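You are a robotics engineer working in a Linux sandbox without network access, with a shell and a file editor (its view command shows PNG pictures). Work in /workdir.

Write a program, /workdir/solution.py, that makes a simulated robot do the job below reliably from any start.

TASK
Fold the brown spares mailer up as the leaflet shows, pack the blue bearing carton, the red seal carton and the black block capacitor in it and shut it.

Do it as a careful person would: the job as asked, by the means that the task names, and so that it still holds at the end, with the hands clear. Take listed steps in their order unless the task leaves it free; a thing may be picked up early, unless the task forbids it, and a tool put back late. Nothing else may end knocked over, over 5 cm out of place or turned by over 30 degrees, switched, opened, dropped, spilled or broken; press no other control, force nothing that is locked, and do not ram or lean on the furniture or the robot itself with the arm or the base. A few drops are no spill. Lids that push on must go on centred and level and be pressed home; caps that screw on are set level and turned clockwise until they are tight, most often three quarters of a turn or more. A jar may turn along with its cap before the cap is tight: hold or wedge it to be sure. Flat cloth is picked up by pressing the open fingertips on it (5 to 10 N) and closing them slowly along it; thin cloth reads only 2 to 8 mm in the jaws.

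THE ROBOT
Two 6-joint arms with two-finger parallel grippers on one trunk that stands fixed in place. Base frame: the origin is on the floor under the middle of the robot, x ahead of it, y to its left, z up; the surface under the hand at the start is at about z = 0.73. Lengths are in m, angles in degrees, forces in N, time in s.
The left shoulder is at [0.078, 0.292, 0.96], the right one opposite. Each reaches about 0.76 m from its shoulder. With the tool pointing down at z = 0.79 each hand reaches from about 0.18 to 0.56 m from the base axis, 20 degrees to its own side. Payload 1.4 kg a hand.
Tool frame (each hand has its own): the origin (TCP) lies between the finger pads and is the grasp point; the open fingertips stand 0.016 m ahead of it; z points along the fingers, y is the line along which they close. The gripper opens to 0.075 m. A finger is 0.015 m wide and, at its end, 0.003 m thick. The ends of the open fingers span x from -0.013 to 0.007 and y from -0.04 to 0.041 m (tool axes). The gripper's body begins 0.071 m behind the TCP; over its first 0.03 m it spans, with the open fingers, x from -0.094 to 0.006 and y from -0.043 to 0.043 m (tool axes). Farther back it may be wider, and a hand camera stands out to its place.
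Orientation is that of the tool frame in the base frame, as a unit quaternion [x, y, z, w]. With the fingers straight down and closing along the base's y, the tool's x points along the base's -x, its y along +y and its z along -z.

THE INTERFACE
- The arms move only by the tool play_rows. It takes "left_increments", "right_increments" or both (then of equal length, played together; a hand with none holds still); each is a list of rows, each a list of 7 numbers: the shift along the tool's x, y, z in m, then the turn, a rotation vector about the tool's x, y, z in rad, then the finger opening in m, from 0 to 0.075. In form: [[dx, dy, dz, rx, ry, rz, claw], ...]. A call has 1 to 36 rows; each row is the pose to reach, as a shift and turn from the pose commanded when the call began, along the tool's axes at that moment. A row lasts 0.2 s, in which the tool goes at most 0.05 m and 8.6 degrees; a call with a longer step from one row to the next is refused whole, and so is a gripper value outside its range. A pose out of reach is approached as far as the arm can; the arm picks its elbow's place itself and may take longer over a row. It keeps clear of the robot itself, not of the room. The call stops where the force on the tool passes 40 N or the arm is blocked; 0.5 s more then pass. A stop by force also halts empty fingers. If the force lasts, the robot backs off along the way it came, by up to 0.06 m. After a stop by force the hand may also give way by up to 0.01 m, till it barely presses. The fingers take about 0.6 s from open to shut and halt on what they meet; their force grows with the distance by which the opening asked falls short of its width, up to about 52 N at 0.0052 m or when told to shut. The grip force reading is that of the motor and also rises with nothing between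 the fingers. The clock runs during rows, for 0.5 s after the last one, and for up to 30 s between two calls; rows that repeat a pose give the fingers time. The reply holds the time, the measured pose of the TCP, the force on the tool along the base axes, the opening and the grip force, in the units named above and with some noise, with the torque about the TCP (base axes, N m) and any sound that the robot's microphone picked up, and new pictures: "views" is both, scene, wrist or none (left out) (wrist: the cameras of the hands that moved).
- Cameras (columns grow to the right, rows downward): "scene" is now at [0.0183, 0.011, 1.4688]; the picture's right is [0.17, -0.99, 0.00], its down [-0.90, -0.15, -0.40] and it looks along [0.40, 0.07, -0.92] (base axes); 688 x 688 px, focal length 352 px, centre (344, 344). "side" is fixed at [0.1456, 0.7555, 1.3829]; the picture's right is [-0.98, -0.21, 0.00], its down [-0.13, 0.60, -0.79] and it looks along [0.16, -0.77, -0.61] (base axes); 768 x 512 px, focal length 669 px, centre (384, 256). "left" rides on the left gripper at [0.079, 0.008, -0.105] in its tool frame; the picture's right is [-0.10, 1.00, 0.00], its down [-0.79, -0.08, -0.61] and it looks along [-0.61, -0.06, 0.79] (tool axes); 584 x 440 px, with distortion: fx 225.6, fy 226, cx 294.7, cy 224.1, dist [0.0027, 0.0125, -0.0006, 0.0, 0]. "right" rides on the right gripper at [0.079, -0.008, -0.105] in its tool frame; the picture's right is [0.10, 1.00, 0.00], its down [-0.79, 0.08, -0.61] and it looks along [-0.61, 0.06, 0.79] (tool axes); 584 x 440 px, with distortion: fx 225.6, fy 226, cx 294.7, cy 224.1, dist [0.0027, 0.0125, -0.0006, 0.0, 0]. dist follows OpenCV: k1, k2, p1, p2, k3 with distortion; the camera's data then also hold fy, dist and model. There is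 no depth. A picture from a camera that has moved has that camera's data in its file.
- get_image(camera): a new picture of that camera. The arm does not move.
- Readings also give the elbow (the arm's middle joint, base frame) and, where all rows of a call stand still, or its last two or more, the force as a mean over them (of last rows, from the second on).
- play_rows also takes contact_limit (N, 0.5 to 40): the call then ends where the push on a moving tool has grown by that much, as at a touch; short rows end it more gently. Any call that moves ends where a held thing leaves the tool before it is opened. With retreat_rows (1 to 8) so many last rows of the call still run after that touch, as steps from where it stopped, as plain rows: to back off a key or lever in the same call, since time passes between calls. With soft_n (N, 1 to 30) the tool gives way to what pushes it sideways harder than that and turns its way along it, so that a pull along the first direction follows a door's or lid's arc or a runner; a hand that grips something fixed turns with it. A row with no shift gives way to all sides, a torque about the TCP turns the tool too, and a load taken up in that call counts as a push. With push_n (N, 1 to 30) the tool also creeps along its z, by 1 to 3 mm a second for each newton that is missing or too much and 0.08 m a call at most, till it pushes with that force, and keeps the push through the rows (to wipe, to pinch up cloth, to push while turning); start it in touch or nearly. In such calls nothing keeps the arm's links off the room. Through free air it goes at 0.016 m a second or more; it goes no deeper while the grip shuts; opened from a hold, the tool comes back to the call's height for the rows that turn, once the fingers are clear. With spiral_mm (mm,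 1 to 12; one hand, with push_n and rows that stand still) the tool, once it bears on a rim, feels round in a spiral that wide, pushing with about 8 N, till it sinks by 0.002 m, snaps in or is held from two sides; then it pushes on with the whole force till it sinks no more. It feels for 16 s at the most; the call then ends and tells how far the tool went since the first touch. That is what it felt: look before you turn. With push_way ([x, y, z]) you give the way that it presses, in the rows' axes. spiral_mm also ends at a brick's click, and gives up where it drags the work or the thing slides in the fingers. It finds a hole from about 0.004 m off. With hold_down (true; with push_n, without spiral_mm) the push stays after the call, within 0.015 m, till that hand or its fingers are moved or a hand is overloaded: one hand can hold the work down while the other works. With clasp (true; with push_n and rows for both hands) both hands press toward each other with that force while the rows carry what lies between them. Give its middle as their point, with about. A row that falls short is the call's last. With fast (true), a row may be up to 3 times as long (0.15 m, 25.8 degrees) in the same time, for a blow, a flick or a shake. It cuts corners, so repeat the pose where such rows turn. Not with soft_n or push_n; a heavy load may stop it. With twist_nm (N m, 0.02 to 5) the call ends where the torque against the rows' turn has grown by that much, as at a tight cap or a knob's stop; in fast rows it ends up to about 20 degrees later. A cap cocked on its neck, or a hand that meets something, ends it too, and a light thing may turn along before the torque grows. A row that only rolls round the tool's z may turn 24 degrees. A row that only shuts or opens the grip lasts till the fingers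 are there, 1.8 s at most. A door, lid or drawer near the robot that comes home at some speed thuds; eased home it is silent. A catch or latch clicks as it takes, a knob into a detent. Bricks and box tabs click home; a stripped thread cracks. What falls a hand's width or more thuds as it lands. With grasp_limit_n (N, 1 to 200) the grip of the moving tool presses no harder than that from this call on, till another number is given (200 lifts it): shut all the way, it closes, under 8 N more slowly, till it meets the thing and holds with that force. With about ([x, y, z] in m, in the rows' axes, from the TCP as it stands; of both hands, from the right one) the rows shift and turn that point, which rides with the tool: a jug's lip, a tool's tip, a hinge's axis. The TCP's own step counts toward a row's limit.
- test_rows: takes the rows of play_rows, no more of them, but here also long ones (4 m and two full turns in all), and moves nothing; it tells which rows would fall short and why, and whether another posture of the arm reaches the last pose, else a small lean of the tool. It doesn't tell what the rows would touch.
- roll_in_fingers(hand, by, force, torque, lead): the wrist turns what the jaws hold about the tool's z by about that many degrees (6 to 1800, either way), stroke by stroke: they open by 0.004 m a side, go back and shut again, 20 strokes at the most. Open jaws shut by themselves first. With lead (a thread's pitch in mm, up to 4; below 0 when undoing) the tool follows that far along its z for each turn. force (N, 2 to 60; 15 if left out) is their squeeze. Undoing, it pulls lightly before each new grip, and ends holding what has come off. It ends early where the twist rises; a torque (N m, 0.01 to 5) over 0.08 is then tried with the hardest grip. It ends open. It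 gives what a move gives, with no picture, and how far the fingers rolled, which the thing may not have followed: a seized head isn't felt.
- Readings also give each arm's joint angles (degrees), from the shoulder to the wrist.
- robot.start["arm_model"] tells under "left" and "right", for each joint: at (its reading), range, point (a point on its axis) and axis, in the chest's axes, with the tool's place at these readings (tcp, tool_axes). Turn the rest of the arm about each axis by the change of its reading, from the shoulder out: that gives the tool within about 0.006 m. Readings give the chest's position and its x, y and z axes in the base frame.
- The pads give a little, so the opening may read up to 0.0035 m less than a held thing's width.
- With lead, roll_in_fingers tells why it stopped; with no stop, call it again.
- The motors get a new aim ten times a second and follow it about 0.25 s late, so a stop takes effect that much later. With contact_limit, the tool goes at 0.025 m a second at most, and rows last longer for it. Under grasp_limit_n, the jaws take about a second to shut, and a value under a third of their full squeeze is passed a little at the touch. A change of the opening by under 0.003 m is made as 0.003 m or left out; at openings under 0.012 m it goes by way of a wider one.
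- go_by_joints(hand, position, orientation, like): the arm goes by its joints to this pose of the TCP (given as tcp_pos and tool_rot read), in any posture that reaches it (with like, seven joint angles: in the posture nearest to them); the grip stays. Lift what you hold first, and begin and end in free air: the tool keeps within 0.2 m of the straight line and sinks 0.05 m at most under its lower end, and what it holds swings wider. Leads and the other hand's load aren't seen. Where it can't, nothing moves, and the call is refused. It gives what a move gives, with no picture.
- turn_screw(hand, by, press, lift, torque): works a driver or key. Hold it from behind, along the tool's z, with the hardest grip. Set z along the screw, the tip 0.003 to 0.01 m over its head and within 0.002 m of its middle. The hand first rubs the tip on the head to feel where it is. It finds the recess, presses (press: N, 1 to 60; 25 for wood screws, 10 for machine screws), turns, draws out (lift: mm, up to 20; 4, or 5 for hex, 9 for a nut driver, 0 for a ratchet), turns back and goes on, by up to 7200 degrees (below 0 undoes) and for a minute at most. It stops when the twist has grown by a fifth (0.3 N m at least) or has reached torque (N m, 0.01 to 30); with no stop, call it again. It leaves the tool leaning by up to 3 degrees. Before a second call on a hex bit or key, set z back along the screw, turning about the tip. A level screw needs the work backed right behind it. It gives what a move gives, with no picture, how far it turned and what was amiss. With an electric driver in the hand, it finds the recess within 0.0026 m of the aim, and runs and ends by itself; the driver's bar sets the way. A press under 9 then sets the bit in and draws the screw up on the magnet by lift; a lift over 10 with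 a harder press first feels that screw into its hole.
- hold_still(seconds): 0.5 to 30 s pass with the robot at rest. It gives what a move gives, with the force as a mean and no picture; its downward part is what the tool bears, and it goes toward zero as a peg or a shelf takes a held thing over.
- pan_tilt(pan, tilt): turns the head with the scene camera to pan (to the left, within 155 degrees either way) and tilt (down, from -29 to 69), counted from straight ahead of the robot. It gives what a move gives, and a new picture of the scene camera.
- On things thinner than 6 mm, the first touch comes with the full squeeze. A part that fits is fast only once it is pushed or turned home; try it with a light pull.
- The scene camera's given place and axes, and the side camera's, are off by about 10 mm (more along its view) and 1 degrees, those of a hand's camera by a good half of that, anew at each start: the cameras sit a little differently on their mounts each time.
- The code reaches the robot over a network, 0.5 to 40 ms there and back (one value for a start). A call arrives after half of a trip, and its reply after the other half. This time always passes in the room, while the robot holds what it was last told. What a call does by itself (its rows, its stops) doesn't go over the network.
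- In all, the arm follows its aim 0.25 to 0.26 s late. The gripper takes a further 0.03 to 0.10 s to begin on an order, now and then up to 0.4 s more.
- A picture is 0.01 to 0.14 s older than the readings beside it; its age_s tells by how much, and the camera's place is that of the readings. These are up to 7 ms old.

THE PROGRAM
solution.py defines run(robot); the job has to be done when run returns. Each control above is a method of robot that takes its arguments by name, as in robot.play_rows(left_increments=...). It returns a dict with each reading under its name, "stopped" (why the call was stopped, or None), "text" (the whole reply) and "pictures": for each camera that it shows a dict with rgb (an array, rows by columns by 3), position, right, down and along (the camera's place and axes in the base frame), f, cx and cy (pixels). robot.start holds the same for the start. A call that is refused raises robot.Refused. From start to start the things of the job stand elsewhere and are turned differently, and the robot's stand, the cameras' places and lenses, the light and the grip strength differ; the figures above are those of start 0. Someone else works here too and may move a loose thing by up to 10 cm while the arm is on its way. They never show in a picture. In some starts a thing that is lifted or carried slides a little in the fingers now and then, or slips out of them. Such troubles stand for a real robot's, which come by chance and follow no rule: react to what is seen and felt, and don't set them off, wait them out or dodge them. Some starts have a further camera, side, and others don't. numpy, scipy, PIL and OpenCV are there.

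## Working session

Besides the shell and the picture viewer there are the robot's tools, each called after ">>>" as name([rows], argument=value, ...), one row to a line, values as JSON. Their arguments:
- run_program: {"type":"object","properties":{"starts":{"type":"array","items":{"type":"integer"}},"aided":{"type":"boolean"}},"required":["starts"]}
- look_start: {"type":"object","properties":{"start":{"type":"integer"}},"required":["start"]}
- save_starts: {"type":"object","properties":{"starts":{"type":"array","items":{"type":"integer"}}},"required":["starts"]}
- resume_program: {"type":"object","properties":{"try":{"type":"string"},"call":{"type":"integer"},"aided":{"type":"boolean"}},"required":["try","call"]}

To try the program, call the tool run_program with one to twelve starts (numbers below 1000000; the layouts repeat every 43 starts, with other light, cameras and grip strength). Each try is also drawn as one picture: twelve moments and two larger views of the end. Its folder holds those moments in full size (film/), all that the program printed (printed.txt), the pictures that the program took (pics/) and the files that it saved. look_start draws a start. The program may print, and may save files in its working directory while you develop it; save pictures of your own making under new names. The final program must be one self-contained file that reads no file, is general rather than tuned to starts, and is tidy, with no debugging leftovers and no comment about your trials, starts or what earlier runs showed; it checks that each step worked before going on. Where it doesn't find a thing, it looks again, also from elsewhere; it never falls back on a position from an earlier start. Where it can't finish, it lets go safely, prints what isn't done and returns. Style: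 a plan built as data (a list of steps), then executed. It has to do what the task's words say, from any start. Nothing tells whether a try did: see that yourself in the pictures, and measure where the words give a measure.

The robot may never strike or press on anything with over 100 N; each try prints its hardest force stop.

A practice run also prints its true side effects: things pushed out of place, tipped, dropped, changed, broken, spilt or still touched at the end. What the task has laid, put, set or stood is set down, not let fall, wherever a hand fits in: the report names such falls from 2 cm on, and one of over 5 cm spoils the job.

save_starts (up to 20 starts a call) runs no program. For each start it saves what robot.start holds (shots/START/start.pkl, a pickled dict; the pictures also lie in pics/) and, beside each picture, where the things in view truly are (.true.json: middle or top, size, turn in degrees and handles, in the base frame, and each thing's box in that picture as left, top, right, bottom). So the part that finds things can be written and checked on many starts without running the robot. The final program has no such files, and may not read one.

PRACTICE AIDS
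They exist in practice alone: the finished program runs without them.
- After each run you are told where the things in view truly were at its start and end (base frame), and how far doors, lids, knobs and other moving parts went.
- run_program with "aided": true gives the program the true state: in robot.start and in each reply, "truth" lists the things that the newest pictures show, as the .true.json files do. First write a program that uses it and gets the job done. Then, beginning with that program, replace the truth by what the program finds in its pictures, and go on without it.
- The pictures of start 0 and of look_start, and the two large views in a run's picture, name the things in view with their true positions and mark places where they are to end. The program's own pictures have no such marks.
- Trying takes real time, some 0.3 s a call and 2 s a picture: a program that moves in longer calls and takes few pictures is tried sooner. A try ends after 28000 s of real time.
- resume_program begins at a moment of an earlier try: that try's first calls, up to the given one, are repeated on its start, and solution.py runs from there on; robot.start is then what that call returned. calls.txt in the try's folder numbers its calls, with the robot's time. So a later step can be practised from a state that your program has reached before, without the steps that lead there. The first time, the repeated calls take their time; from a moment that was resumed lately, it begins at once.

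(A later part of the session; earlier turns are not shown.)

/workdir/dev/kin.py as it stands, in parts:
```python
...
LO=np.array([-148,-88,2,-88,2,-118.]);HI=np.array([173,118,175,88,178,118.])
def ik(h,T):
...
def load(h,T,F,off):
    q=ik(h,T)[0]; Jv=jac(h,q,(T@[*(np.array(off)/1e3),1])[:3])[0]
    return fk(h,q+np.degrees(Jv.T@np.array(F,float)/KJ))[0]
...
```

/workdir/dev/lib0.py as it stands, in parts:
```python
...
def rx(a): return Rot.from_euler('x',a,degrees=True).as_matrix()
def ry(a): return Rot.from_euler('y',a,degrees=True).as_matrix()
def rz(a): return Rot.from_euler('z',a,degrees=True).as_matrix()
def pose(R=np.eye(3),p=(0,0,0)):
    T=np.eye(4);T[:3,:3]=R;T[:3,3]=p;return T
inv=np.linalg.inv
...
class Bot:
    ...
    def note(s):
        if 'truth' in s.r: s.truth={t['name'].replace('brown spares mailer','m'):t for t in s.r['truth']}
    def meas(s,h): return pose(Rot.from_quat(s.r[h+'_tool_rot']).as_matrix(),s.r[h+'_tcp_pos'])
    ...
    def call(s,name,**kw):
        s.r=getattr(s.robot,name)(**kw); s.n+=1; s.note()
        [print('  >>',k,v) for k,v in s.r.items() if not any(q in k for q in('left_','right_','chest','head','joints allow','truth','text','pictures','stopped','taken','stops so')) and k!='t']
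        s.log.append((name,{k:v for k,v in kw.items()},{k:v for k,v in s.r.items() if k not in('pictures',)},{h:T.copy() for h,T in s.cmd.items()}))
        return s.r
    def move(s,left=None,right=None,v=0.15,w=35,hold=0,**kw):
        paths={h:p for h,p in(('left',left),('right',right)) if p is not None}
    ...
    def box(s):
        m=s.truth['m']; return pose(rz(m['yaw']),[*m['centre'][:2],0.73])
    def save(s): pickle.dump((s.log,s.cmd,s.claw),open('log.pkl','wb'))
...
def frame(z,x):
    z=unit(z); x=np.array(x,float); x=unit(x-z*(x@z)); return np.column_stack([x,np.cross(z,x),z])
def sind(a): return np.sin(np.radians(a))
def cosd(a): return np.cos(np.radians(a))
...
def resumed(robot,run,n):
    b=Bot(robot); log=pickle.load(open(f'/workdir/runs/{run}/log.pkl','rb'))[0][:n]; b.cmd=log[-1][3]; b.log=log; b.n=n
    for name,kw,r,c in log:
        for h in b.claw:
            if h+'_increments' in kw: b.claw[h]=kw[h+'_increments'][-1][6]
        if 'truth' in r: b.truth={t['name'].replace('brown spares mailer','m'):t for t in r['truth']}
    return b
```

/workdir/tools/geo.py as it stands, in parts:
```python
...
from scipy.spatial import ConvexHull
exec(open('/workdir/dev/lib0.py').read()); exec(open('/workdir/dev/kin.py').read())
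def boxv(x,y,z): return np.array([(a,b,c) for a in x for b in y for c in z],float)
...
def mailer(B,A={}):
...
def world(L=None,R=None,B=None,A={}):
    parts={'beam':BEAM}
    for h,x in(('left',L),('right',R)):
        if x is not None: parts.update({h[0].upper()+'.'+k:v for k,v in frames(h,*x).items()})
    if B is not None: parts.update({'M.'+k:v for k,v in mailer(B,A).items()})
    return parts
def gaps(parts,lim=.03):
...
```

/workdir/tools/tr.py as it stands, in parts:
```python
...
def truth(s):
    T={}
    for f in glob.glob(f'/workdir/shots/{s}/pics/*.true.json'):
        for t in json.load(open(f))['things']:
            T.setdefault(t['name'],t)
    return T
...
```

>>> resume_program(try="026_start29", call=64, aided=true)

```text
start 29: the program crashed; ended at 201 s after 7 calls; force stops 5, the hardest at 51 N; side effects: pk mailer front is still touched; picture: runs/027_start29/film.png
truly, at the start (base frame, m): brown spares mailer middle [0.42, -0.002, 0.731], turned -89.0 degrees; blue bearing carton middle [0.528, 0.243, 0.738], turned 72.0 degrees; brown spares mailer inside top [0.424, -0.002, 0.733], turned -89.0 degrees; red seal carton middle [0.53, 0.33, 0.74], turned -118.0 degrees; black block capacitor middle [0.648, -0.285, 0.739], turned 131.0 degrees; brown spares mailer right front ear middle [0.341, -0.116, 0.731], turned to -0.0 degrees (shut 90.0, open 0.0); brown spares mailer right wall top middle [0.424, -0.161, 0.731], turned to -0.0 degrees (shut 90.0, open 0.0); brown spares mailer right outer wall middle [0.423, -0.127, 0.731], turned to -0.0 degrees (shut 90.0, open 0.0); brown spares mailer right inner wall middle [0.425, -0.195, 0.731], turned to -0.0 degrees (shut 90.0, open 0.0); brown spares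 mailer right back ear middle [0.504, -0.112, 0.731], turned to 0.0 degrees (shut 90.0, open 0.0); brown spares mailer front wall middle [0.337, -0.004, 0.731], turned to 0.0 degrees (shut 90.0, open 0.0); brown spares mailer back wall middle [0.503, 0.001, 0.731], turned to -0.0 degrees (shut 90.0, open 0.0); brown spares mailer right lid wing middle [0.587, -0.102, 0.731], turned to 0.0 degrees (shut 90.0, open 0.0); large former block middle [0.42, 0.49, 0.736], turned -8.0 degrees; brown spares mailer left front ear middle [0.335, 0.109, 0.731], turned to -0.0 degrees (shut 90.0, open 0.0); brown spares mailer lid middle [0.584, 0.003, 0.731], turned to -0.0 degrees (shut 90.0, open 0.0)
truly, at the end (base frame, m): brown spares mailer middle [0.433, -0.011, 0.731], turned -88.0 degrees; blue bearing carton middle [0.528, 0.243, 0.738], turned 72.0 degrees; brown spares mailer inside top [0.437, -0.011, 0.733], turned -88.0 degrees; red seal carton middle [0.53, 0.33, 0.74], turned -118.0 degrees; black block capacitor middle [0.648, -0.285, 0.739], turned 131.0 degrees; brown spares mailer front wall middle [0.39, -0.013, 0.761], turned to 106.0 degrees (shut 90.0, open 0.0); brown spares mailer right front ear middle [0.395, -0.125, 0.76], turned to 1.2 degrees (shut 90.0, open 0.0); brown spares mailer right outer wall middle [0.438, -0.136, 0.732], turned to 0.3 degrees (shut 90.0, open 0.0); brown spares mailer back wall middle [0.516, -0.007, 0.732], turned to 0.0 degrees (shut 90.0, open 0.0); brown spares mailer left front ear middle [0.385, 0.1, 0.76], turned to 0.0 degrees (shut 90.0, open 0.0); brown spares mailer right wall top middle [0.44, -0.171, 0.732], turned to -0.0 degrees (shut 90.0, open 0.0); brown spares mailer right back ear middle [0.519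, -0.12, 0.732], turned to 0.4 degrees (shut 90.0, open 0.0); brown spares mailer left outer wall middle [0.427, 0.114, 0.732], turned to 0.0 degrees (shut 90.0, open 0.0); brown spares mailer right inner wall middle [0.441, -0.205, 0.732], turned to -0.0 degrees (shut 90.0, open 0.0); brown spares mailer left back ear middle [0.509, 0.105, 0.732], turned to 0.4 degrees (shut 90.0, open 0.0); brown spares mailer left wall top middle [0.426, 0.149, 0.732], turned to -0.0 degrees (shut 90.0, open 0.0)
truly, parts that move: brown spares mailer right front ear turns from 90 (shut) to 0 (open) degrees: -0 at the start, -0 to 2.3 on the way, 1.2 at the end; brown spares mailer right wall top turns from 90 (shut) to 0 (open) degrees: -0 at the start, -0.1 to -0 on the way, -0 at the end; brown spares mailer right outer wall turns from 90 (shut) to 0 (open) degrees: -0 at the start, -0 to 1.1 on the way, 0.3 at the end; brown spares mailer right inner wall turns from 90 (shut) to 0 (open) degrees: -0 at the start, -0 to -0 on the way, -0 at the end; brown spares mailer right back ear turns from 90 (shut) to 0 (open) degrees: 0 at the start, 0 to 0.4 on the way, 0.4 at the end; brown spares mailer front wall turns from 90 (shut) to 0 (open) degrees: 0 at the start, 0 to 109.6 on the way, 106 at the end; brown spares mailer back wall turns from 90 (shut) to 0 (open) degrees: -0 at the start, -0.1 to 5.4 on the way, 0 at the end; brown spares mailer right lid wing turns from 90 (shut) to 0 (open) degrees: 0 at the start, 0 to 0.3 on the way, 0.3 at the end
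 grab wall 90.1 O [ 23.3 -55.4  33.1] F [ 0.1 -1.3 15. ] 0.0023 [0.433, -0.011, 0.731] -87.0 0
105 wall 105.8 O [ 24.2 -45.2  32.1] F [-2.1  0.7 15.8] 0.0023 [0.433, -0.011, 0.731] -87.0 0
Traceback (most recent call last):
  File "solution.py", line 143, in run
    grab(); b.move(right=P(105,15,F=14),hold=2,views='scene'); st(105); b.call('hold_still',seconds=30); b.call('get_image',camera='scene'); st('30s'); rest()
                                                                                                                                             ~~^^^^^^^
  File "solution.py", line 130, in st
    def st(*a): print(*a,'wall',fw(),'O',pt(r,1),'F',mf(r),b.r[r+'_opening'],b.truth['m']['centre'],b.truth['m']['yaw'],b.truth['m']['tilt'])
                                         ~~^^^^^
  File "solution.py", line 129, in pt
    def pt(h,s): return ((inv(b.box())@b.meas(h)@[0,s*b.r[h+'_opening']/2,.016,1])[:3]*1e3).round(1)
                                       ~~~~~~^^^
  File "solution.py", line 22, in meas
    def meas(s,h): return pose(Rot.from_quat(s.r[h+'_tool_rot']).as_matrix(),s.r[h+'_tcp_pos'])
                                             ~~~^^^^^^^^^^^^^^^
KeyError: 'right_tool_rot'
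```

```bash
cd /workdir; python - <<'E'
s=open('dev/lib0.py').read()
s=s.replace("s.r=getattr(s.robot,name)(**kw); s.n+=1; s.note()","new=getattr(s.robot,name)(**kw); s.r={**s.r,**new} if name=='get_image' else new; s.n+=1; s.note()")
s=s.replace("        return s.r\n    def move","        s.save(); return s.r\n    def move")
open('dev/lib0.py','w').write(s)
E
cat dev/lib0.py dev/kin.py dev/e14.py > solution.py
```

```text
(no output)
```

>>> resume_program(try="026_start29", call=64, aided=true)

```text
start 29: the program ran to its end; ended at 245 s after 40 calls; force stops 1, the hardest at 50 N; side effects: none; picture: runs/028_start29/film.png
truly, at the start (base frame, m): brown spares mailer middle [0.42, -0.002, 0.731], turned -89.0 degrees; blue bearing carton middle [0.528, 0.243, 0.738], turned 72.0 degrees; brown spares mailer inside top [0.424, -0.002, 0.733], turned -89.0 degrees; red seal carton middle [0.53, 0.33, 0.74], turned -118.0 degrees; black block capacitor middle [0.648, -0.285, 0.739], turned 131.0 degrees; brown spares mailer right front ear middle [0.341, -0.116, 0.731], turned to -0.0 degrees (shut 90.0, open 0.0); brown spares mailer right wall top middle [0.424, -0.161, 0.731], turned to -0.0 degrees (shut 90.0, open 0.0); brown spares mailer right outer wall middle [0.423, -0.127, 0.731], turned to -0.0 degrees (shut 90.0, open 0.0); brown spares mailer right inner wall middle [0.425, -0.195, 0.731], turned to -0.0 degrees (shut 90.0, open 0.0); brown spares mailer right back ear middle [0.504, -0.112, 0.731], turned to 0.0 degrees (shut 90.0, open 0.0); brown spares mailer front wall middle [0.337, -0.004, 0.731], turned to 0.0 degrees (shut 90.0, open 0.0); brown spares mailer back wall middle [0.503, 0.001, 0.731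], turned to -0.0 degrees (shut 90.0, open 0.0); brown spares mailer right lid wing middle [0.587, -0.102, 0.731], turned to 0.0 degrees (shut 90.0, open 0.0); large former block middle [0.42, 0.49, 0.736], turned -8.0 degrees; brown spares mailer left front ear middle [0.335, 0.109, 0.731], turned to -0.0 degrees (shut 90.0, open 0.0); brown spares mailer lid middle [0.584, 0.003, 0.731], turned to -0.0 degrees (shut 90.0, open 0.0)
truly, at the end (base frame, m): brown spares mailer middle [0.509, -0.002, 0.732], turned -91.0 degrees; blue bearing carton middle [0.53, 0.248, 0.738], turned 78.0 degrees; brown spares mailer inside top [0.513, -0.002, 0.733], turned -91.0 degrees; red seal carton middle [0.53, 0.33, 0.74], turned -118.0 degrees; black block capacitor middle [0.648, -0.285, 0.739], turned 131.0 degrees; brown spares mailer front wall middle [0.443, -0.001, 0.76], turned to 63.1 degrees (shut 90.0, open 0.0); brown spares mailer right front ear middle [0.443, -0.114, 0.759], turned to 1.1 degrees (shut 90.0, open 0.0); brown spares mailer left front ear middle [0.445, 0.111, 0.759], turned to 0.0 degrees (shut 90.0, open 0.0); brown spares mailer right outer wall middle [0.508, -0.127, 0.732], turned to -0.0 degrees (shut 90.0, open 0.0); brown spares mailer right wall top middle [0.507, -0.162, 0.732], turned to 0.0 degrees (shut 90.0, open 0.0); brown spares mailer back wall middle [0.592, -0.003, 0.732], turned to 0.2 degrees (shut 90.0, open 0.0); brown spares mailer left outer wall middle [0.51, 0.123, 0.732], turned to 0.1 degrees (shut 90.0, open 0.0); brown spares mailer right back ear middle [0.589, -0.115, 0.732], turned to 0.4 degrees (shut 90.0, open 0.0); brown spares mailer right inner wall middle [0.507, -0.196, 0.732], turned to 0.0 degrees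 (shut 90.0, open 0.0); brown spares mailer left wall top middle [0.511, 0.158, 0.732], turned to 0.0 degrees (shut 90.0, open 0.0); brown spares mailer left back ear middle [0.592, 0.11, 0.732], turned to 0.4 degrees (shut 90.0, open 0.0)
truly, parts that move: brown spares mailer right front ear turns from 90 (shut) to 0 (open) degrees: -0 at the start, -0 to 1.2 on the way, 1.1 at the end; brown spares mailer right wall top turns from 90 (shut) to 0 (open) degrees: -0 at the start, -0 to -0 on the way, 0 at the end; brown spares mailer right outer wall turns from 90 (shut) to 0 (open) degrees: -0 at the start, -0.1 to 0.3 on the way, -0 at the end; brown spares mailer right inner wall turns from 90 (shut) to 0 (open) degrees: -0 at the start, -0 to -0 on the way, 0 at the end; brown spares mailer right back ear turns from 90 (shut) to 0 (open) degrees: 0 at the start, 0 to 0.4 on the way, 0.4 at the end; brown spares mailer front wall turns from 90 (shut) to 0 (open) degrees: 0 at the start, 0 to 111.5 on the way, 63.1 at the end; brown spares mailer back wall turns from 90 (shut) to 0 (open) degrees: -0 at the start, -0 to 2.8 on the way, 0.2 at the end; brown spares mailer right lid wing turns from 90 (shut) to 0 (open) degrees: 0 at the start, 0 to 0 on the way, 0 at the end
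0.003 m and 3.0 degrees)
STOP None [('right hand out of reach, approached as far as the arm can', 'row 4 (row 4: joint 4 at its end (1 is at the shoulder); short by 0.003 m and 3.0 degrees)')]
118 wall 110.7 O [ 26.6 -43.   33.2] F [ 4.2 -5.  34.2] 0.0026 [0.451, -0.019, 0.732] -87.0 0
  >> right hand out of reach, approached as far as the arm can row 1 (row 1: joint 4 at its end (1 is at the shoulder); short by 0.008 m and 2.0 degrees)
STOP None [('right hand out of reach, approached as far as the arm can', 'row 1 (row 1: joint 4 at its end (1 is at the shoulder); short by 0.008 m and 2.0 degrees)')]
 loose wall 103.7 O [ 30.2 -59.8  10.7] F [-1.6  1.  -0.4] 0.0096 [0.454, -0.023, 0.732] -87.0 0
  >> right hand out of reach, approached as far as the arm can row 2 (row 2: joint 4 at its end (1 is at the shoulder); short by 0.007 m and 0.0 degrees)
STOP None [('right hand out of reach, approached as far as the arm can', 'row 2 (row 2: joint 4 at its end (1 is at the shoulder); short by 0.007 m and 0.0 degrees)')]
140 wall 94.7 O [ 30.5 -69.1  12.6] F [ 1.4 -2.2  1.1] 0.0185 [0.463, -0.024, 0.732] -87.0 0
   rest 57.3 1.1
 grab wall 90.1 O [ 23.  -54.8  40.2] F [ 1.2 -0.5 12.8] 0.0026 [0.488, -0.004, 0.731] -88.0 0
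  >> right hand out of reach, approached as far as the arm can row 4 (row 4: joint 4 at its end (1 is at the shoulder); short by 0.004 m and 4.0 degrees)
STOP None [('right hand out of reach, approached as far as the arm can', 'row 4 (row 4: joint 4 at its end (1 is at the shoulder); short by 0.004 m and 4.0 degrees)')]
118 wall 108.2 O [ 25.1 -46.5  35.1] F [-1.9  4.9 30.4] 0.0026 [0.459, -0.032, 0.732] -88.0 0
  >> right hand out of reach, approached as far as the arm can row 1 (row 1: joint 4 at its end (1 is at the shoulder); short by 0.012 m and 3.0 degrees)
STOP None [('right hand out of reach, approached as far as the arm can', 'row 1 (row 1: joint 4 at its end (1 is at the shoulder); short by 0.012 m and 3.0 degrees)')]
 loose wall 102.0 O [ 27.7 -60.2  15.2] F [-0.6  3.2  2.1] 0.0102 [0.459, -0.033, 0.731] -88.0 0
  >> right hand out of reach, approached as far as the arm can row 2 (row 2: joint 4 at its end (1 is at the shoulder); short by 0.007 m and 1.0 degrees)
STOP None [('right hand out of reach, approached as far as the arm can', 'row 2 (row 2: joint 4 at its end (1 is at the shoulder); short by 0.007 m and 1.0 degrees)')]
155 wall 95.2 O [ 28.1 -70.1  13.2] F [-0.6  2.1  0.5] 0.0188 [0.465, -0.036, 0.731] -87.0 0
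   rest 63.1 1.1
```

```bash
cd /workdir; grep -v -e '>>' -e STOP runs/028_start29/printed.txt | head -12; grep STOP runs/028_start29/printed.txt | cut -c1-230 | head -4
```

```text
 grab wall 90.1 O [ 23.3 -55.4  33.1] F [ 0.1 -1.3 15. ] 0.0023 [0.433, -0.011, 0.731] -87.0 0
105 wall 105.9 O [ 24.  -45.2  32. ] F [-1.5  0.9 15.9] 0.0023 [0.433, -0.011, 0.731] -87.0 0
30s wall 106.1 O [ 24.1 -45.2  32. ] F [-1.   0.2 16.2] 0.0023 [0.433, -0.011, 0.731] -87.0 0
   rest 62.0 1.2
 grab wall 90.8 O [ 24.6 -55.4  31.7] F [ 1.  -0.3 11.8] 0.002 [0.431, -0.01, 0.731] -87.0 0
118 wall 111.5 O [ 26.6 -44.3  30.8] F [ 0.2 -1.5  5.5] 0.0023 [0.435, -0.01, 0.731] -89.0 0
 loose wall 97.1 O [ 25.  -61.9  22.2] F [ 0.9 -2.2  1. ] 0.0125 [0.455, -0.01, 0.732] -87.0 0
125 wall 90.3 O [ 26.3 -69.3  21.9] F [-1.8  2.   2.2] 0.0188 [0.459, -0.013, 0.731] -86.0 0
   rest 57.1 1.1
 grab wall 89.1 O [ 23.  -54.9  40. ] F [-2.   0.7 12.9] 0.0026 [0.463, -0.007, 0.732] -87.0 0
118 wall 110.7 O [ 26.6 -43.   33.2] F [ 4.2 -5.  34.2] 0.0026 [0.451, -0.019, 0.732] -87.0 0
 loose wall 103.7 O [ 30.2 -59.8  10.7] F [-1.6  1.  -0.4] 0.0096 [0.454, -0.023, 0.732] -87.0 0
STOP stopped in row 5 (right hand): the force on the tool passed its limit at 50 N (the readings are from after the stop); the commanded pose is now the measured one []
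STOP None [('right hand out of reach, approached as far as the arm can', 'row 1 (row 1: joint 4 at its end (1 is at the shoulder); short by 0.01 m and 2.0 degrees)')]
STOP None [('right hand out of reach, approached as far as the arm can', 'row 2 (row 2: joint 4 at its end (1 is at the shoulder); short by 0.005 m and 1.0 degrees)')]
STOP None [('right hand out of reach, approached as far as the arm can', 'row 4 (row 4: joint 4 at its end (1 is at the shoulder); short by 0.003 m and 3.0 degrees)')]
```

```bash
cd /workdir; sed -n 1,14p runs/028_start29/calls.txt | tr '\n' ';'; grep -n "^6[4-9] \|^7[0-6] " runs/028_start29/calls.txt | tr '\n' ';'; cat > dev/e15.py <<'E'
def at(B,p,R,off): return B@pose(R,np.array(p)/1e3-R@np.array(off)/1e3)
def Rs(lean,tilt=0): return rx(tilt)@ry(lean)@frame((0,0,-1),(0,-1,0))
def run(robot):
    b=resumed(robot,'028_start29',74); b.call('get_image',camera='scene'); B=b.box(); r='right'; l='left'
    def g(n): return b.truth.get('m '+n,{}).get('now')
    def mf(h): return np.round(B[:3,:3].T@b.r.get(h+'_mean force',b.r[h+'_force']),1)
    def pt(h): return ((inv(B)@b.meas(h)@[0,0,.016,1])[:3]*1e3).round(1)
    def st(*a): print(*a,'wall',g('front wall'),'ear',g('right front ear'),pt(r),'F',mf(r),b.truth['m']['centre'],b.truth['m']['yaw'],b.truth['m']['tilt'])
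    tip=(0,0,16); R=Rs(35)
    def W(a,rad=50,d=5): return np.array((72,-51.6-rad*cosd(a)-d*sind(a),1.5+rad*sind(a)-d*cosd(a)))
    S=lambda p,F=(0,0,0):load(r,at(B,p,R,tip),B[:3,:3]@F,tip)
    st('start')
    b.move(right=[(pose(p=(0,0,.03))@b.cmd[r],0),S((90,-130,100)),S((72,-125,40))])
    b.move(left=[(at(B,(-35,30,100),Rs(0),tip),.075),at(B,(-35,30,12),Rs(0),tip)])
    b.move(left=load(l,at(B,(-35,30,1),Rs(0),tip),(0,0,-24),tip),v=.02,hold=2); print('pin',pt(l),mf(l))
    for a in (115,130,145,160):
        f=lambda a:min(9,(a-55)*.16)*np.array([0,sind(a),cosd(a)])
        b.move(right=[S(W(q),f(q)) for q in np.arange(70,a+1,15)],v=.06,hold=2,views='both'); st(a)
        b.move(right=[S(W(q,d=8),f(q)*.5) for q in np.arange(a-15,54,-15)]+[S((72,-125,40))],v=.05,hold=1,views='scene'); st('  rest')
E
cat dev/lib0.py dev/kin.py dev/e15.py > solution.py; python - <<'E'
import pickle
L=pickle.load(open('/workdir/runs/028_start29/log.pkl','rb'))[0]
for i in range(63,77): print(i+1,L[i][0],L[i][2].get('t'),L[i][2].get('right_opening'),L[i][2].get('right_tcp_pos'))
E
```

```text
1 2.4 s play_rows;2 6.4 s play_rows;3 9.3 s play_rows;4 10.1 s play_rows;5 11.5 s play_rows;6 18.2 s play_rows;7 19.6 s play_rows;8 20.9 s play_rows;9 22.5 s play_rows;10 24.5 s play_rows;11 27.4 s play_rows;12 33.4 s play_rows;13 34.4 s play_rows;14 35.5 s play_rows;64:64 163.0 s get_image;65:65 164.2 s play_rows;66:66 165.8 s play_rows;67:67 167.5 s play_rows;68:68 168.9 s play_rows;69:69 170.3 s play_rows;70:70 200.8 s hold_still;71:71 200.8 s get_image;72:72 202.0 s play_rows;73:73 203.4 s play_rows;74:74 204.3 s play_rows;75:75 205.9 s play_rows;76:76 207.6 s play_rows;64 get_image None None None
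65 play_rows 164.2 0.0749 [0.3647, -0.0227, 0.8255]
66 play_rows 165.8 0.0502 [0.3551, -0.0389, 0.774]
67 play_rows 167.5 0.0023 [0.3619, -0.0368, 0.7775]
68 play_rows 168.9 0.0023 [0.3803, -0.0369, 0.7791]
69 play_rows 170.3 0.0023 [0.3947, -0.0369, 0.777]
70 hold_still 200.8 0.0023 [0.3947, -0.037, 0.777]
71 get_image 200.8 0.0023 [0.3947, -0.037, 0.777]
72 play_rows 202.0 0.0023 [0.3763, -0.037, 0.7803]
73 play_rows 203.4 0.0604 [0.3715, -0.0379, 0.7744]
74 play_rows 204.3 0.0604 [0.3746, -0.0377, 0.8327]
75 play_rows 205.9 0.0502 [0.3537, -0.0391, 0.7724]
76 play_rows 207.6 0.002 [0.3607, -0.0373, 0.7756]
77 play_rows 209.0 0.002 [0.3784, -0.0372, 0.7777]
```

>>> resume_program(try="028_start29", call=74, aided=true)

```text
start 29: the program ran to its end; ended at 245 s after 12 calls; force stops 0; side effects: pk mailer is still touched; picture: runs/029_start29/film.png
truly, at the start (base frame, m): brown spares mailer middle [0.42, -0.002, 0.731], turned -89.0 degrees; blue bearing carton middle [0.528, 0.243, 0.738], turned 72.0 degrees; brown spares mailer inside top [0.424, -0.002, 0.733], turned -89.0 degrees; red seal carton middle [0.53, 0.33, 0.74], turned -118.0 degrees; black block capacitor middle [0.648, -0.285, 0.739], turned 131.0 degrees; brown spares mailer right front ear middle [0.341, -0.116, 0.731], turned to -0.0 degrees (shut 90.0, open 0.0); brown spares mailer right wall top middle [0.424, -0.161, 0.731], turned to -0.0 degrees (shut 90.0, open 0.0); brown spares mailer right outer wall middle [0.423, -0.127, 0.731], turned to -0.0 degrees (shut 90.0, open 0.0); brown spares mailer right inner wall middle [0.425, -0.195, 0.731], turned to -0.0 degrees (shut 90.0, open 0.0); brown spares mailer right back ear middle [0.504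, -0.112, 0.731], turned to 0.0 degrees (shut 90.0, open 0.0); brown spares mailer front wall middle [0.337, -0.004, 0.731], turned to 0.0 degrees (shut 90.0, open 0.0); brown spares mailer back wall middle [0.503, 0.001, 0.731], turned to -0.0 degrees (shut 90.0, open 0.0); brown spares mailer right lid wing middle [0.587, -0.102, 0.731], turned to 0.0 degrees (shut 90.0, open 0.0); large former block middle [0.42, 0.49, 0.736], turned -8.0 degrees; brown spares mailer left front ear middle [0.335, 0.109, 0.731], turned to -0.0 degrees (shut 90.0, open 0.0); brown spares mailer lid middle [0.584, 0.003, 0.731], turned to -0.0 degrees (shut 90.0, open 0.0)
truly, at the end (base frame, m): brown spares mailer middle [0.435, -0.011, 0.731], turned -86.0 degrees; blue bearing carton middle [0.528, 0.243, 0.738], turned 72.0 degrees; brown spares mailer inside top [0.439, -0.011, 0.733], turned -86.0 degrees; red seal carton middle [0.53, 0.33, 0.74], turned -118.0 degrees; black block capacitor middle [0.648, -0.285, 0.739], turned 131.0 degrees; brown spares mailer back wall middle [0.518, -0.006, 0.732], turned to 0.0 degrees (shut 90.0, open 0.0); brown spares mailer right front ear middle [0.383, -0.127, 0.761], turned to -5.1 degrees (shut 90.0, open 0.0); brown spares mailer front wall middle [0.378, -0.015, 0.762], turned to 79.5 degrees (shut 90.0, open 0.0); brown spares mailer left back ear middle [0.51, 0.106, 0.732], turned to 0.4 degrees (shut 90.0, open 0.0); brown spares mailer left outer wall middle [0.428, 0.113, 0.732], turned to 0.1 degrees (shut 90.0, open 0.0); brown spares mailer left front ear middle [0.368, 0.097, 0.76], turned to -8.2 degrees (shut 90.0, open 0.0); brown spares mailer left wall top middle [0.425, 0.148, 0.732], turned to -0.0 degrees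 (shut 90.0, open 0.0); brown spares mailer lid middle [0.599, -0.001, 0.732], turned to -0.0 degrees (shut 90.0, open 0.0); brown spares mailer right outer wall middle [0.443, -0.136, 0.732], turned to 0.0 degrees (shut 90.0, open 0.0); brown spares mailer left lid wing middle [0.593, 0.104, 0.732], turned to 0.3 degrees (shut 90.0, open 0.0); brown spares mailer right back ear middle [0.524, -0.119, 0.732], turned to 0.4 degrees (shut 90.0, open 0.0)
truly, parts that move: brown spares mailer right front ear turns from 90 (shut) to 0 (open) degrees: -0 at the start, -23 to 1.4 on the way, -5.1 at the end; brown spares mailer right wall top turns from 90 (shut) to 0 (open) degrees: -0 at the start, -0 to 1.1 on the way, 1.1 at the end; brown spares mailer right outer wall turns from 90 (shut) to 0 (open) degrees: -0 at the start, -0 to 0.3 on the way, 0 at the end; brown spares mailer right inner wall turns from 90 (shut) to 0 (open) degrees: -0 at the start, -0 to -0 on the way, -0 at the end; brown spares mailer right back ear turns from 90 (shut) to 0 (open) degrees: 0 at the start, 0 to 0.4 on the way, 0.4 at the end; brown spares mailer front wall turns from 90 (shut) to 0 (open) degrees: 0 at the start, 0 to 145.3 on the way, 79.5 at the end; brown spares mailer back wall turns from 90 (shut) to 0 (open) degrees: -0 at the start, -0 to -0 on the way, 0 at the end; brown spares mailer right lid wing turns from 90 (shut) to 0 (open) degrees: 0 at the start, 0 to 0 on the way, 0 at the end
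  >> arm_model {'left': {'at': [-38.06, 4.41, 0.0, 91.64, 83.65, 90.53, -37.94], 'range': [[-148.0, 173.0], [-88.0, 118.0], [0.0, 0.0], [2.0, 175.0], [-88.0, 88.0], [2.0, 178.0], [-118.0, 118.0]], 'point': [[0.06, 0.3, -0.0409], [0.0758, 0.3123, 0.0], [0.0758, 0.3123, 0.0], [0.0917, 0.3248, 0.2632], [0.2885, 0.4789, 0.2971], [0.3199, 0.5035, 0.2233], [0.2888, 0.4795, 0.1878]], 'axis': [[0.0, 0.0, -1.0], [-0.6165, 0.7874, 0.0], [0.0, 0.0, 0.0], [-0.6165, 0.7874, 0.0], [-0.6165, 0.7874, 0.0], [0.7874, 0.6165, 0.0053], [0.0015, -0.0105, 0.9999]], 'slides': [False, False, False, False, False, False, False], 'tcp': [0.2446, 0.4808, 0.0569], 'tool_axes': [[-1.0, -0.0021, 0.0015], [-0.0021, 0.9999, 0.0105], [-0.0015, 0.0105, -0.9999]]}, 'right': {'at': [23.11, 24.02, 0.0, 84.02, 71.76, 89.73, 23.01], 'range': [[-148.0, 173.0], [-88.0, 118.0], [0.0, 0.0], [2.0, 175.0], [-88.0, 88.0], [2.0, 178.0], [-118.0, 118.0]], 'point': [[0.06, -0.3, -0.0409], [0.0784, -0.2921, 0.0], [0.0784, -0.2921, 0.0], [0.1772, -0.2499, 0.2411], [0.4086, -0.1512, 0.2223], [0.4451, -0.1356, 0.1485], [0.4088, -0.1509, 0.113]], 'axis': [[0.0, 0.0, 1.0], [-0.3926, 0.9197, 0.0], [0.0, 0.0, 0.0], [-0.3926, 0.9197, 0.0], [-0.3926, 0.9197, 0.0], [-0.9197, -0.3926, -0.0035], [0.0014, 0.0057, -1.0]], 'slides': [False, False, False, False, False, False, False], 'tcp': [0.365, -0.1503, -0.018], 'tool_axes': [[-1.0, -0.0018, -0.0014], [-0.0018, 1.0, 0.0056], [0.0014, 0.0057, -1.0]]}}
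start wall 62.0 ear 1.2 [ 23.4 -59.9  86.6] F [ 0.3 -0.6 -0.5] [0.434, -0.011, 0.732] -87.0 0
pin [-37.1  30.7  -0.1] [-0.3  0.4 25.5]
115 wall 134.2 ear -0.2 [ 77.6 -26.1  35.9] F [-0.1 -3.7  2.9] [0.435, -0.011, 0.731] -87.0 0
  rest wall 70.5 ear -1.2 [  73.2 -133.3   32.3] F [-0.2  0.6  0.9] [0.435, -0.011, 0.731] -87.0 0
130 wall 137.9 ear -5.9 [ 77.5 -25.3  31.6] F [-0.6 -6.6  6.4] [0.435, -0.011, 0.731] -87.0 0
  rest wall 75.4 ear 1.4 [  73.2 -132.2   33.3] F [-1.   0.7 -0.5] [0.435, -0.011, 0.731] -87.0 0
145 wall 141.4 ear -13.1 [ 74.1 -27.6  26.2] F [-0.9 -7.2  9. ] [0.435, -0.011, 0.731] -86.0 0
  rest wall 79.3 ear -1.2 [  74.1 -133.7   33.2] F [ 0.3 -0.1 -0.2] [0.435, -0.011, 0.731] -86.0 0
160 wall 145.3 ear -23.0 [ 71.6 -28.5  22. ] F [ 1.  -5.6 17.4] [0.435, -0.011, 0.731] -86.0 0
  rest wall 79.5 ear -5.1 [  73.9 -132.1   32.7] F [ 0.7  0.7 -0.6] [0.435, -0.011, 0.731] -86.0 0
```

```bash
cd /workdir; python - <<'E'
s=open('dev/lib0.py').read()
s=s.replace("'stopped','taken','stops so')","'stopped','taken','stops so','arm_model')")
open('dev/lib0.py','w').write(s)
E
cat >> dev/kin.py <<'E'
def at(B,p,R,off=(0,0,16)): return B@pose(R,np.array(p)/1e3-R@np.array(off)/1e3)
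def Rh(s,lean=0,az=0,roll=0):
    "s=+1 right side of the box; lean toward azimuth az (0 outward, 90 toward the robot); roll 0 = camera toward the robot, 90 = camera outward"
    d=np.array([s*cosd(az),-sind(az),0]); ax=np.cross([0,0,1.],d)
    return Rot.from_rotvec(np.radians(lean)*ax).as_matrix()@rz(s*roll)@frame((0,0,-1),(0,-1,0))
E
cat > tools/search.py <<'E'
exec(open('/workdir/tools/geo.py').read())
import itertools
def BX(x,y=0,yaw=-90): return pose(rz(yaw),(x,y,.73))
def margin(h,T):
    q,L=ik(h,T); m=np.minimum(q-LO,HI-q); m[2]=99
    return min(m.min(),(0.514-L)*1e3)
def clear(parts,who,skip=(),lim=.03):
    g=gaps(parts,lim); g={k:v for k,v in g.items() if (k[0][0]==who or k[1][0]==who) and not (k[0][2]=='f' and k[0][-1] in '01' and k[0][3] in 'pm' and (k[1] in skip))}
    if not g: return lim*1e3,None
    k=min(g,key=g.get); return g[k]*1e3,k
def search(cases,grid,top=6,h='right',xs=(.37,.42)):
    out=[]
    for prm in itertools.product(*grid):
        worst=(99,None); jm=99
        for x in xs:
            B=BX(x)
            for i,(L,R,Bm,A,skip) in enumerate(cases(B,*prm)):
                jm=min(jm,margin(h,(R if h=='right' else L)[0]))
            if jm<4: break
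        if jm<4: continue
        for x in xs:
            for i,(L,R,Bm,A,skip) in enumerate(cases(BX(x),*prm)):
                c,k=clear(world(L,R,Bm,A),h[0].upper(),skip)
                if c<worst[0]: worst=(c,(i,)+(k or ()))
                if c<-8: break
            if worst[0]<-8: break
        out.append((worst[0],jm,prm,worst[1]))
    out.sort(key=lambda o:-min(o[0],o[1]*2))
    for o in out[:top]: print(f'clear {o[0]:.0f} joint {o[1]:.0f}',o[2],o[3])
def on(B,A,part,p): return (inv(B)@mailer(B,A)[part][1]@[*(np.array(p)/1e3),1])[:3]*1e3
E
cat > /tmp/s1.py <<'E'
exec(open('/workdir/tools/search.py').read())
def holder(B,a=90,x=-55,lean=20): return (at(B,(x,-51.6-30*cosd(a),1.5+30*sind(a)),rx(90-a)@Rh(-1,lean,0,90)),.003)
print('wing stroke')
def cases(B,lean,az,roll):
    R=Rh(1,lean,az,roll)
    for b in (20,40,60,80,100):
        A=dict(f=75,b=b,lid=b*.15,wr=15); p=on(B,A,'wr',(105,170,-6))
        yield holder(B,75),(at(B,p,R),0),B,A,('M.wr','M.lid')
search(cases,[(40,50,60,70),(-20,0,20,40),(-60,-30,0,30)])
print('wall stroke')
def cases(B,lean,az,roll):
    R=Rh(1,lean,az,roll)
    for b in (52,70,90,110,135):
        A=dict(f=75,b=b); p=on(B,A,'b',(78,100,-7))
        yield None,(at(B,p,R),0),B,A,('M.b','M.ebr')
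search(cases,[(50,60,70),(-30,-15,0,15,30),(-60,-30,0,30)])
print('back ear')
def cases(B,lean,az,roll):
    R=Rh(1,lean,az,roll)
    for e in (0,40,80,120,140):
        A=dict(f=90,b=65,ebr=e); p=on(B,A,'ebr',(125,88,-6))
        yield holder(B),(at(B,p,R),0),B,A,('M.ebr',)
search(cases,[(30,45,60),(0,20,40,60),(-60,-30,0,30,60)])
print('front ear')
def cases(B,lean,az,roll):
    R=Rh(1,lean,az,roll)
    for e in (0,40,80,120,140):
        A=dict(f=90,b=65,efr=e,ebr=70); p=on(B,A,'efr',(125,-88,-6))
        yield holder(B),(at(B,p,R),0),B,A,('M.efr',)
search(cases,[(15,30,45,60),(-30,0,30,60),(-60,-30,0,30,60,90)])
E
time python /tmp/s1.py
```

```text
wing stroke
clear 24 joint 63 (40, 40, -30) (2, 'R.fm2', 'M.wr')
clear 24 joint 64 (40, 40, 0) (2, 'R.fm2', 'M.wr')
clear 23 joint 35 (50, 40, -60) (3, 'R.fm2', 'M.wr')
clear 23 joint 57 (50, 40, -30) (3, 'R.fm2', 'M.wr')
clear 23 joint 58 (50, 40, 0) (3, 'R.fm2', 'M.wr')
clear 23 joint 35 (40, 20, 30) (2, 'R.fm2', 'M.wr')
wall stroke
clear -1 joint 19 (70, 0, 0) (0, 'R.fp1', 'M.wr')
clear -4 joint 26 (70, 15, -30) (0, 'R.plate', 'table')
clear -5 joint 27 (70, 15, 0) (0, 'R.fp1', 'M.wr')
clear -5 joint 13 (70, 30, -30) (3, 'R.fp1', 'M.wr')
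clear -7 joint 29 (60, 0, -30) (1, 'R.fp1', 'M.wr')
clear -8 joint 16 (70, 30, 0) (1, 'R.fp1', 'M.wr')
back ear
clear 20 joint 31 (45, 40, -60) (4, 'R.fp0', 'M.b')
clear 19 joint 34 (60, 40, 0) (0, 'R.cam', 'table')
clear 17 joint 33 (30, 40, -60) (4, 'R.plate', 'M.wr')
clear 11 joint 65 (45, 40, 60) (0, 'R.fm1', 'M.wr')
clear 10 joint 61 (45, 40, 0) (0, 'R.fp1', 'M.wr')
clear 3 joint 36 (30, 20, -60) (4, 'R.plate', 'M.wr')
front ear
clear 14 joint 45 (45, 0, 90) (4, 'R.fp1', 'M.f')
clear 13 joint 60 (30, 0, 60) (4, 'R.fp1', 'M.f')
clear 11 joint 59 (30, 0, 30) (3, 'R.plate', 'M.wr')
clear 11 joint 58 (15, 30, -30) (4, 'R.fm1', 'M.f')
clear 8 joint 28 (60, 0, 30) (3, 'R.fm1', 'M.ebr')
clear 8 joint 55 (15, 60, -30) (4, 'R.fm1', 'M.f')
real	0m22.224s
user	0m22.096s
sys	0m0.100s
```

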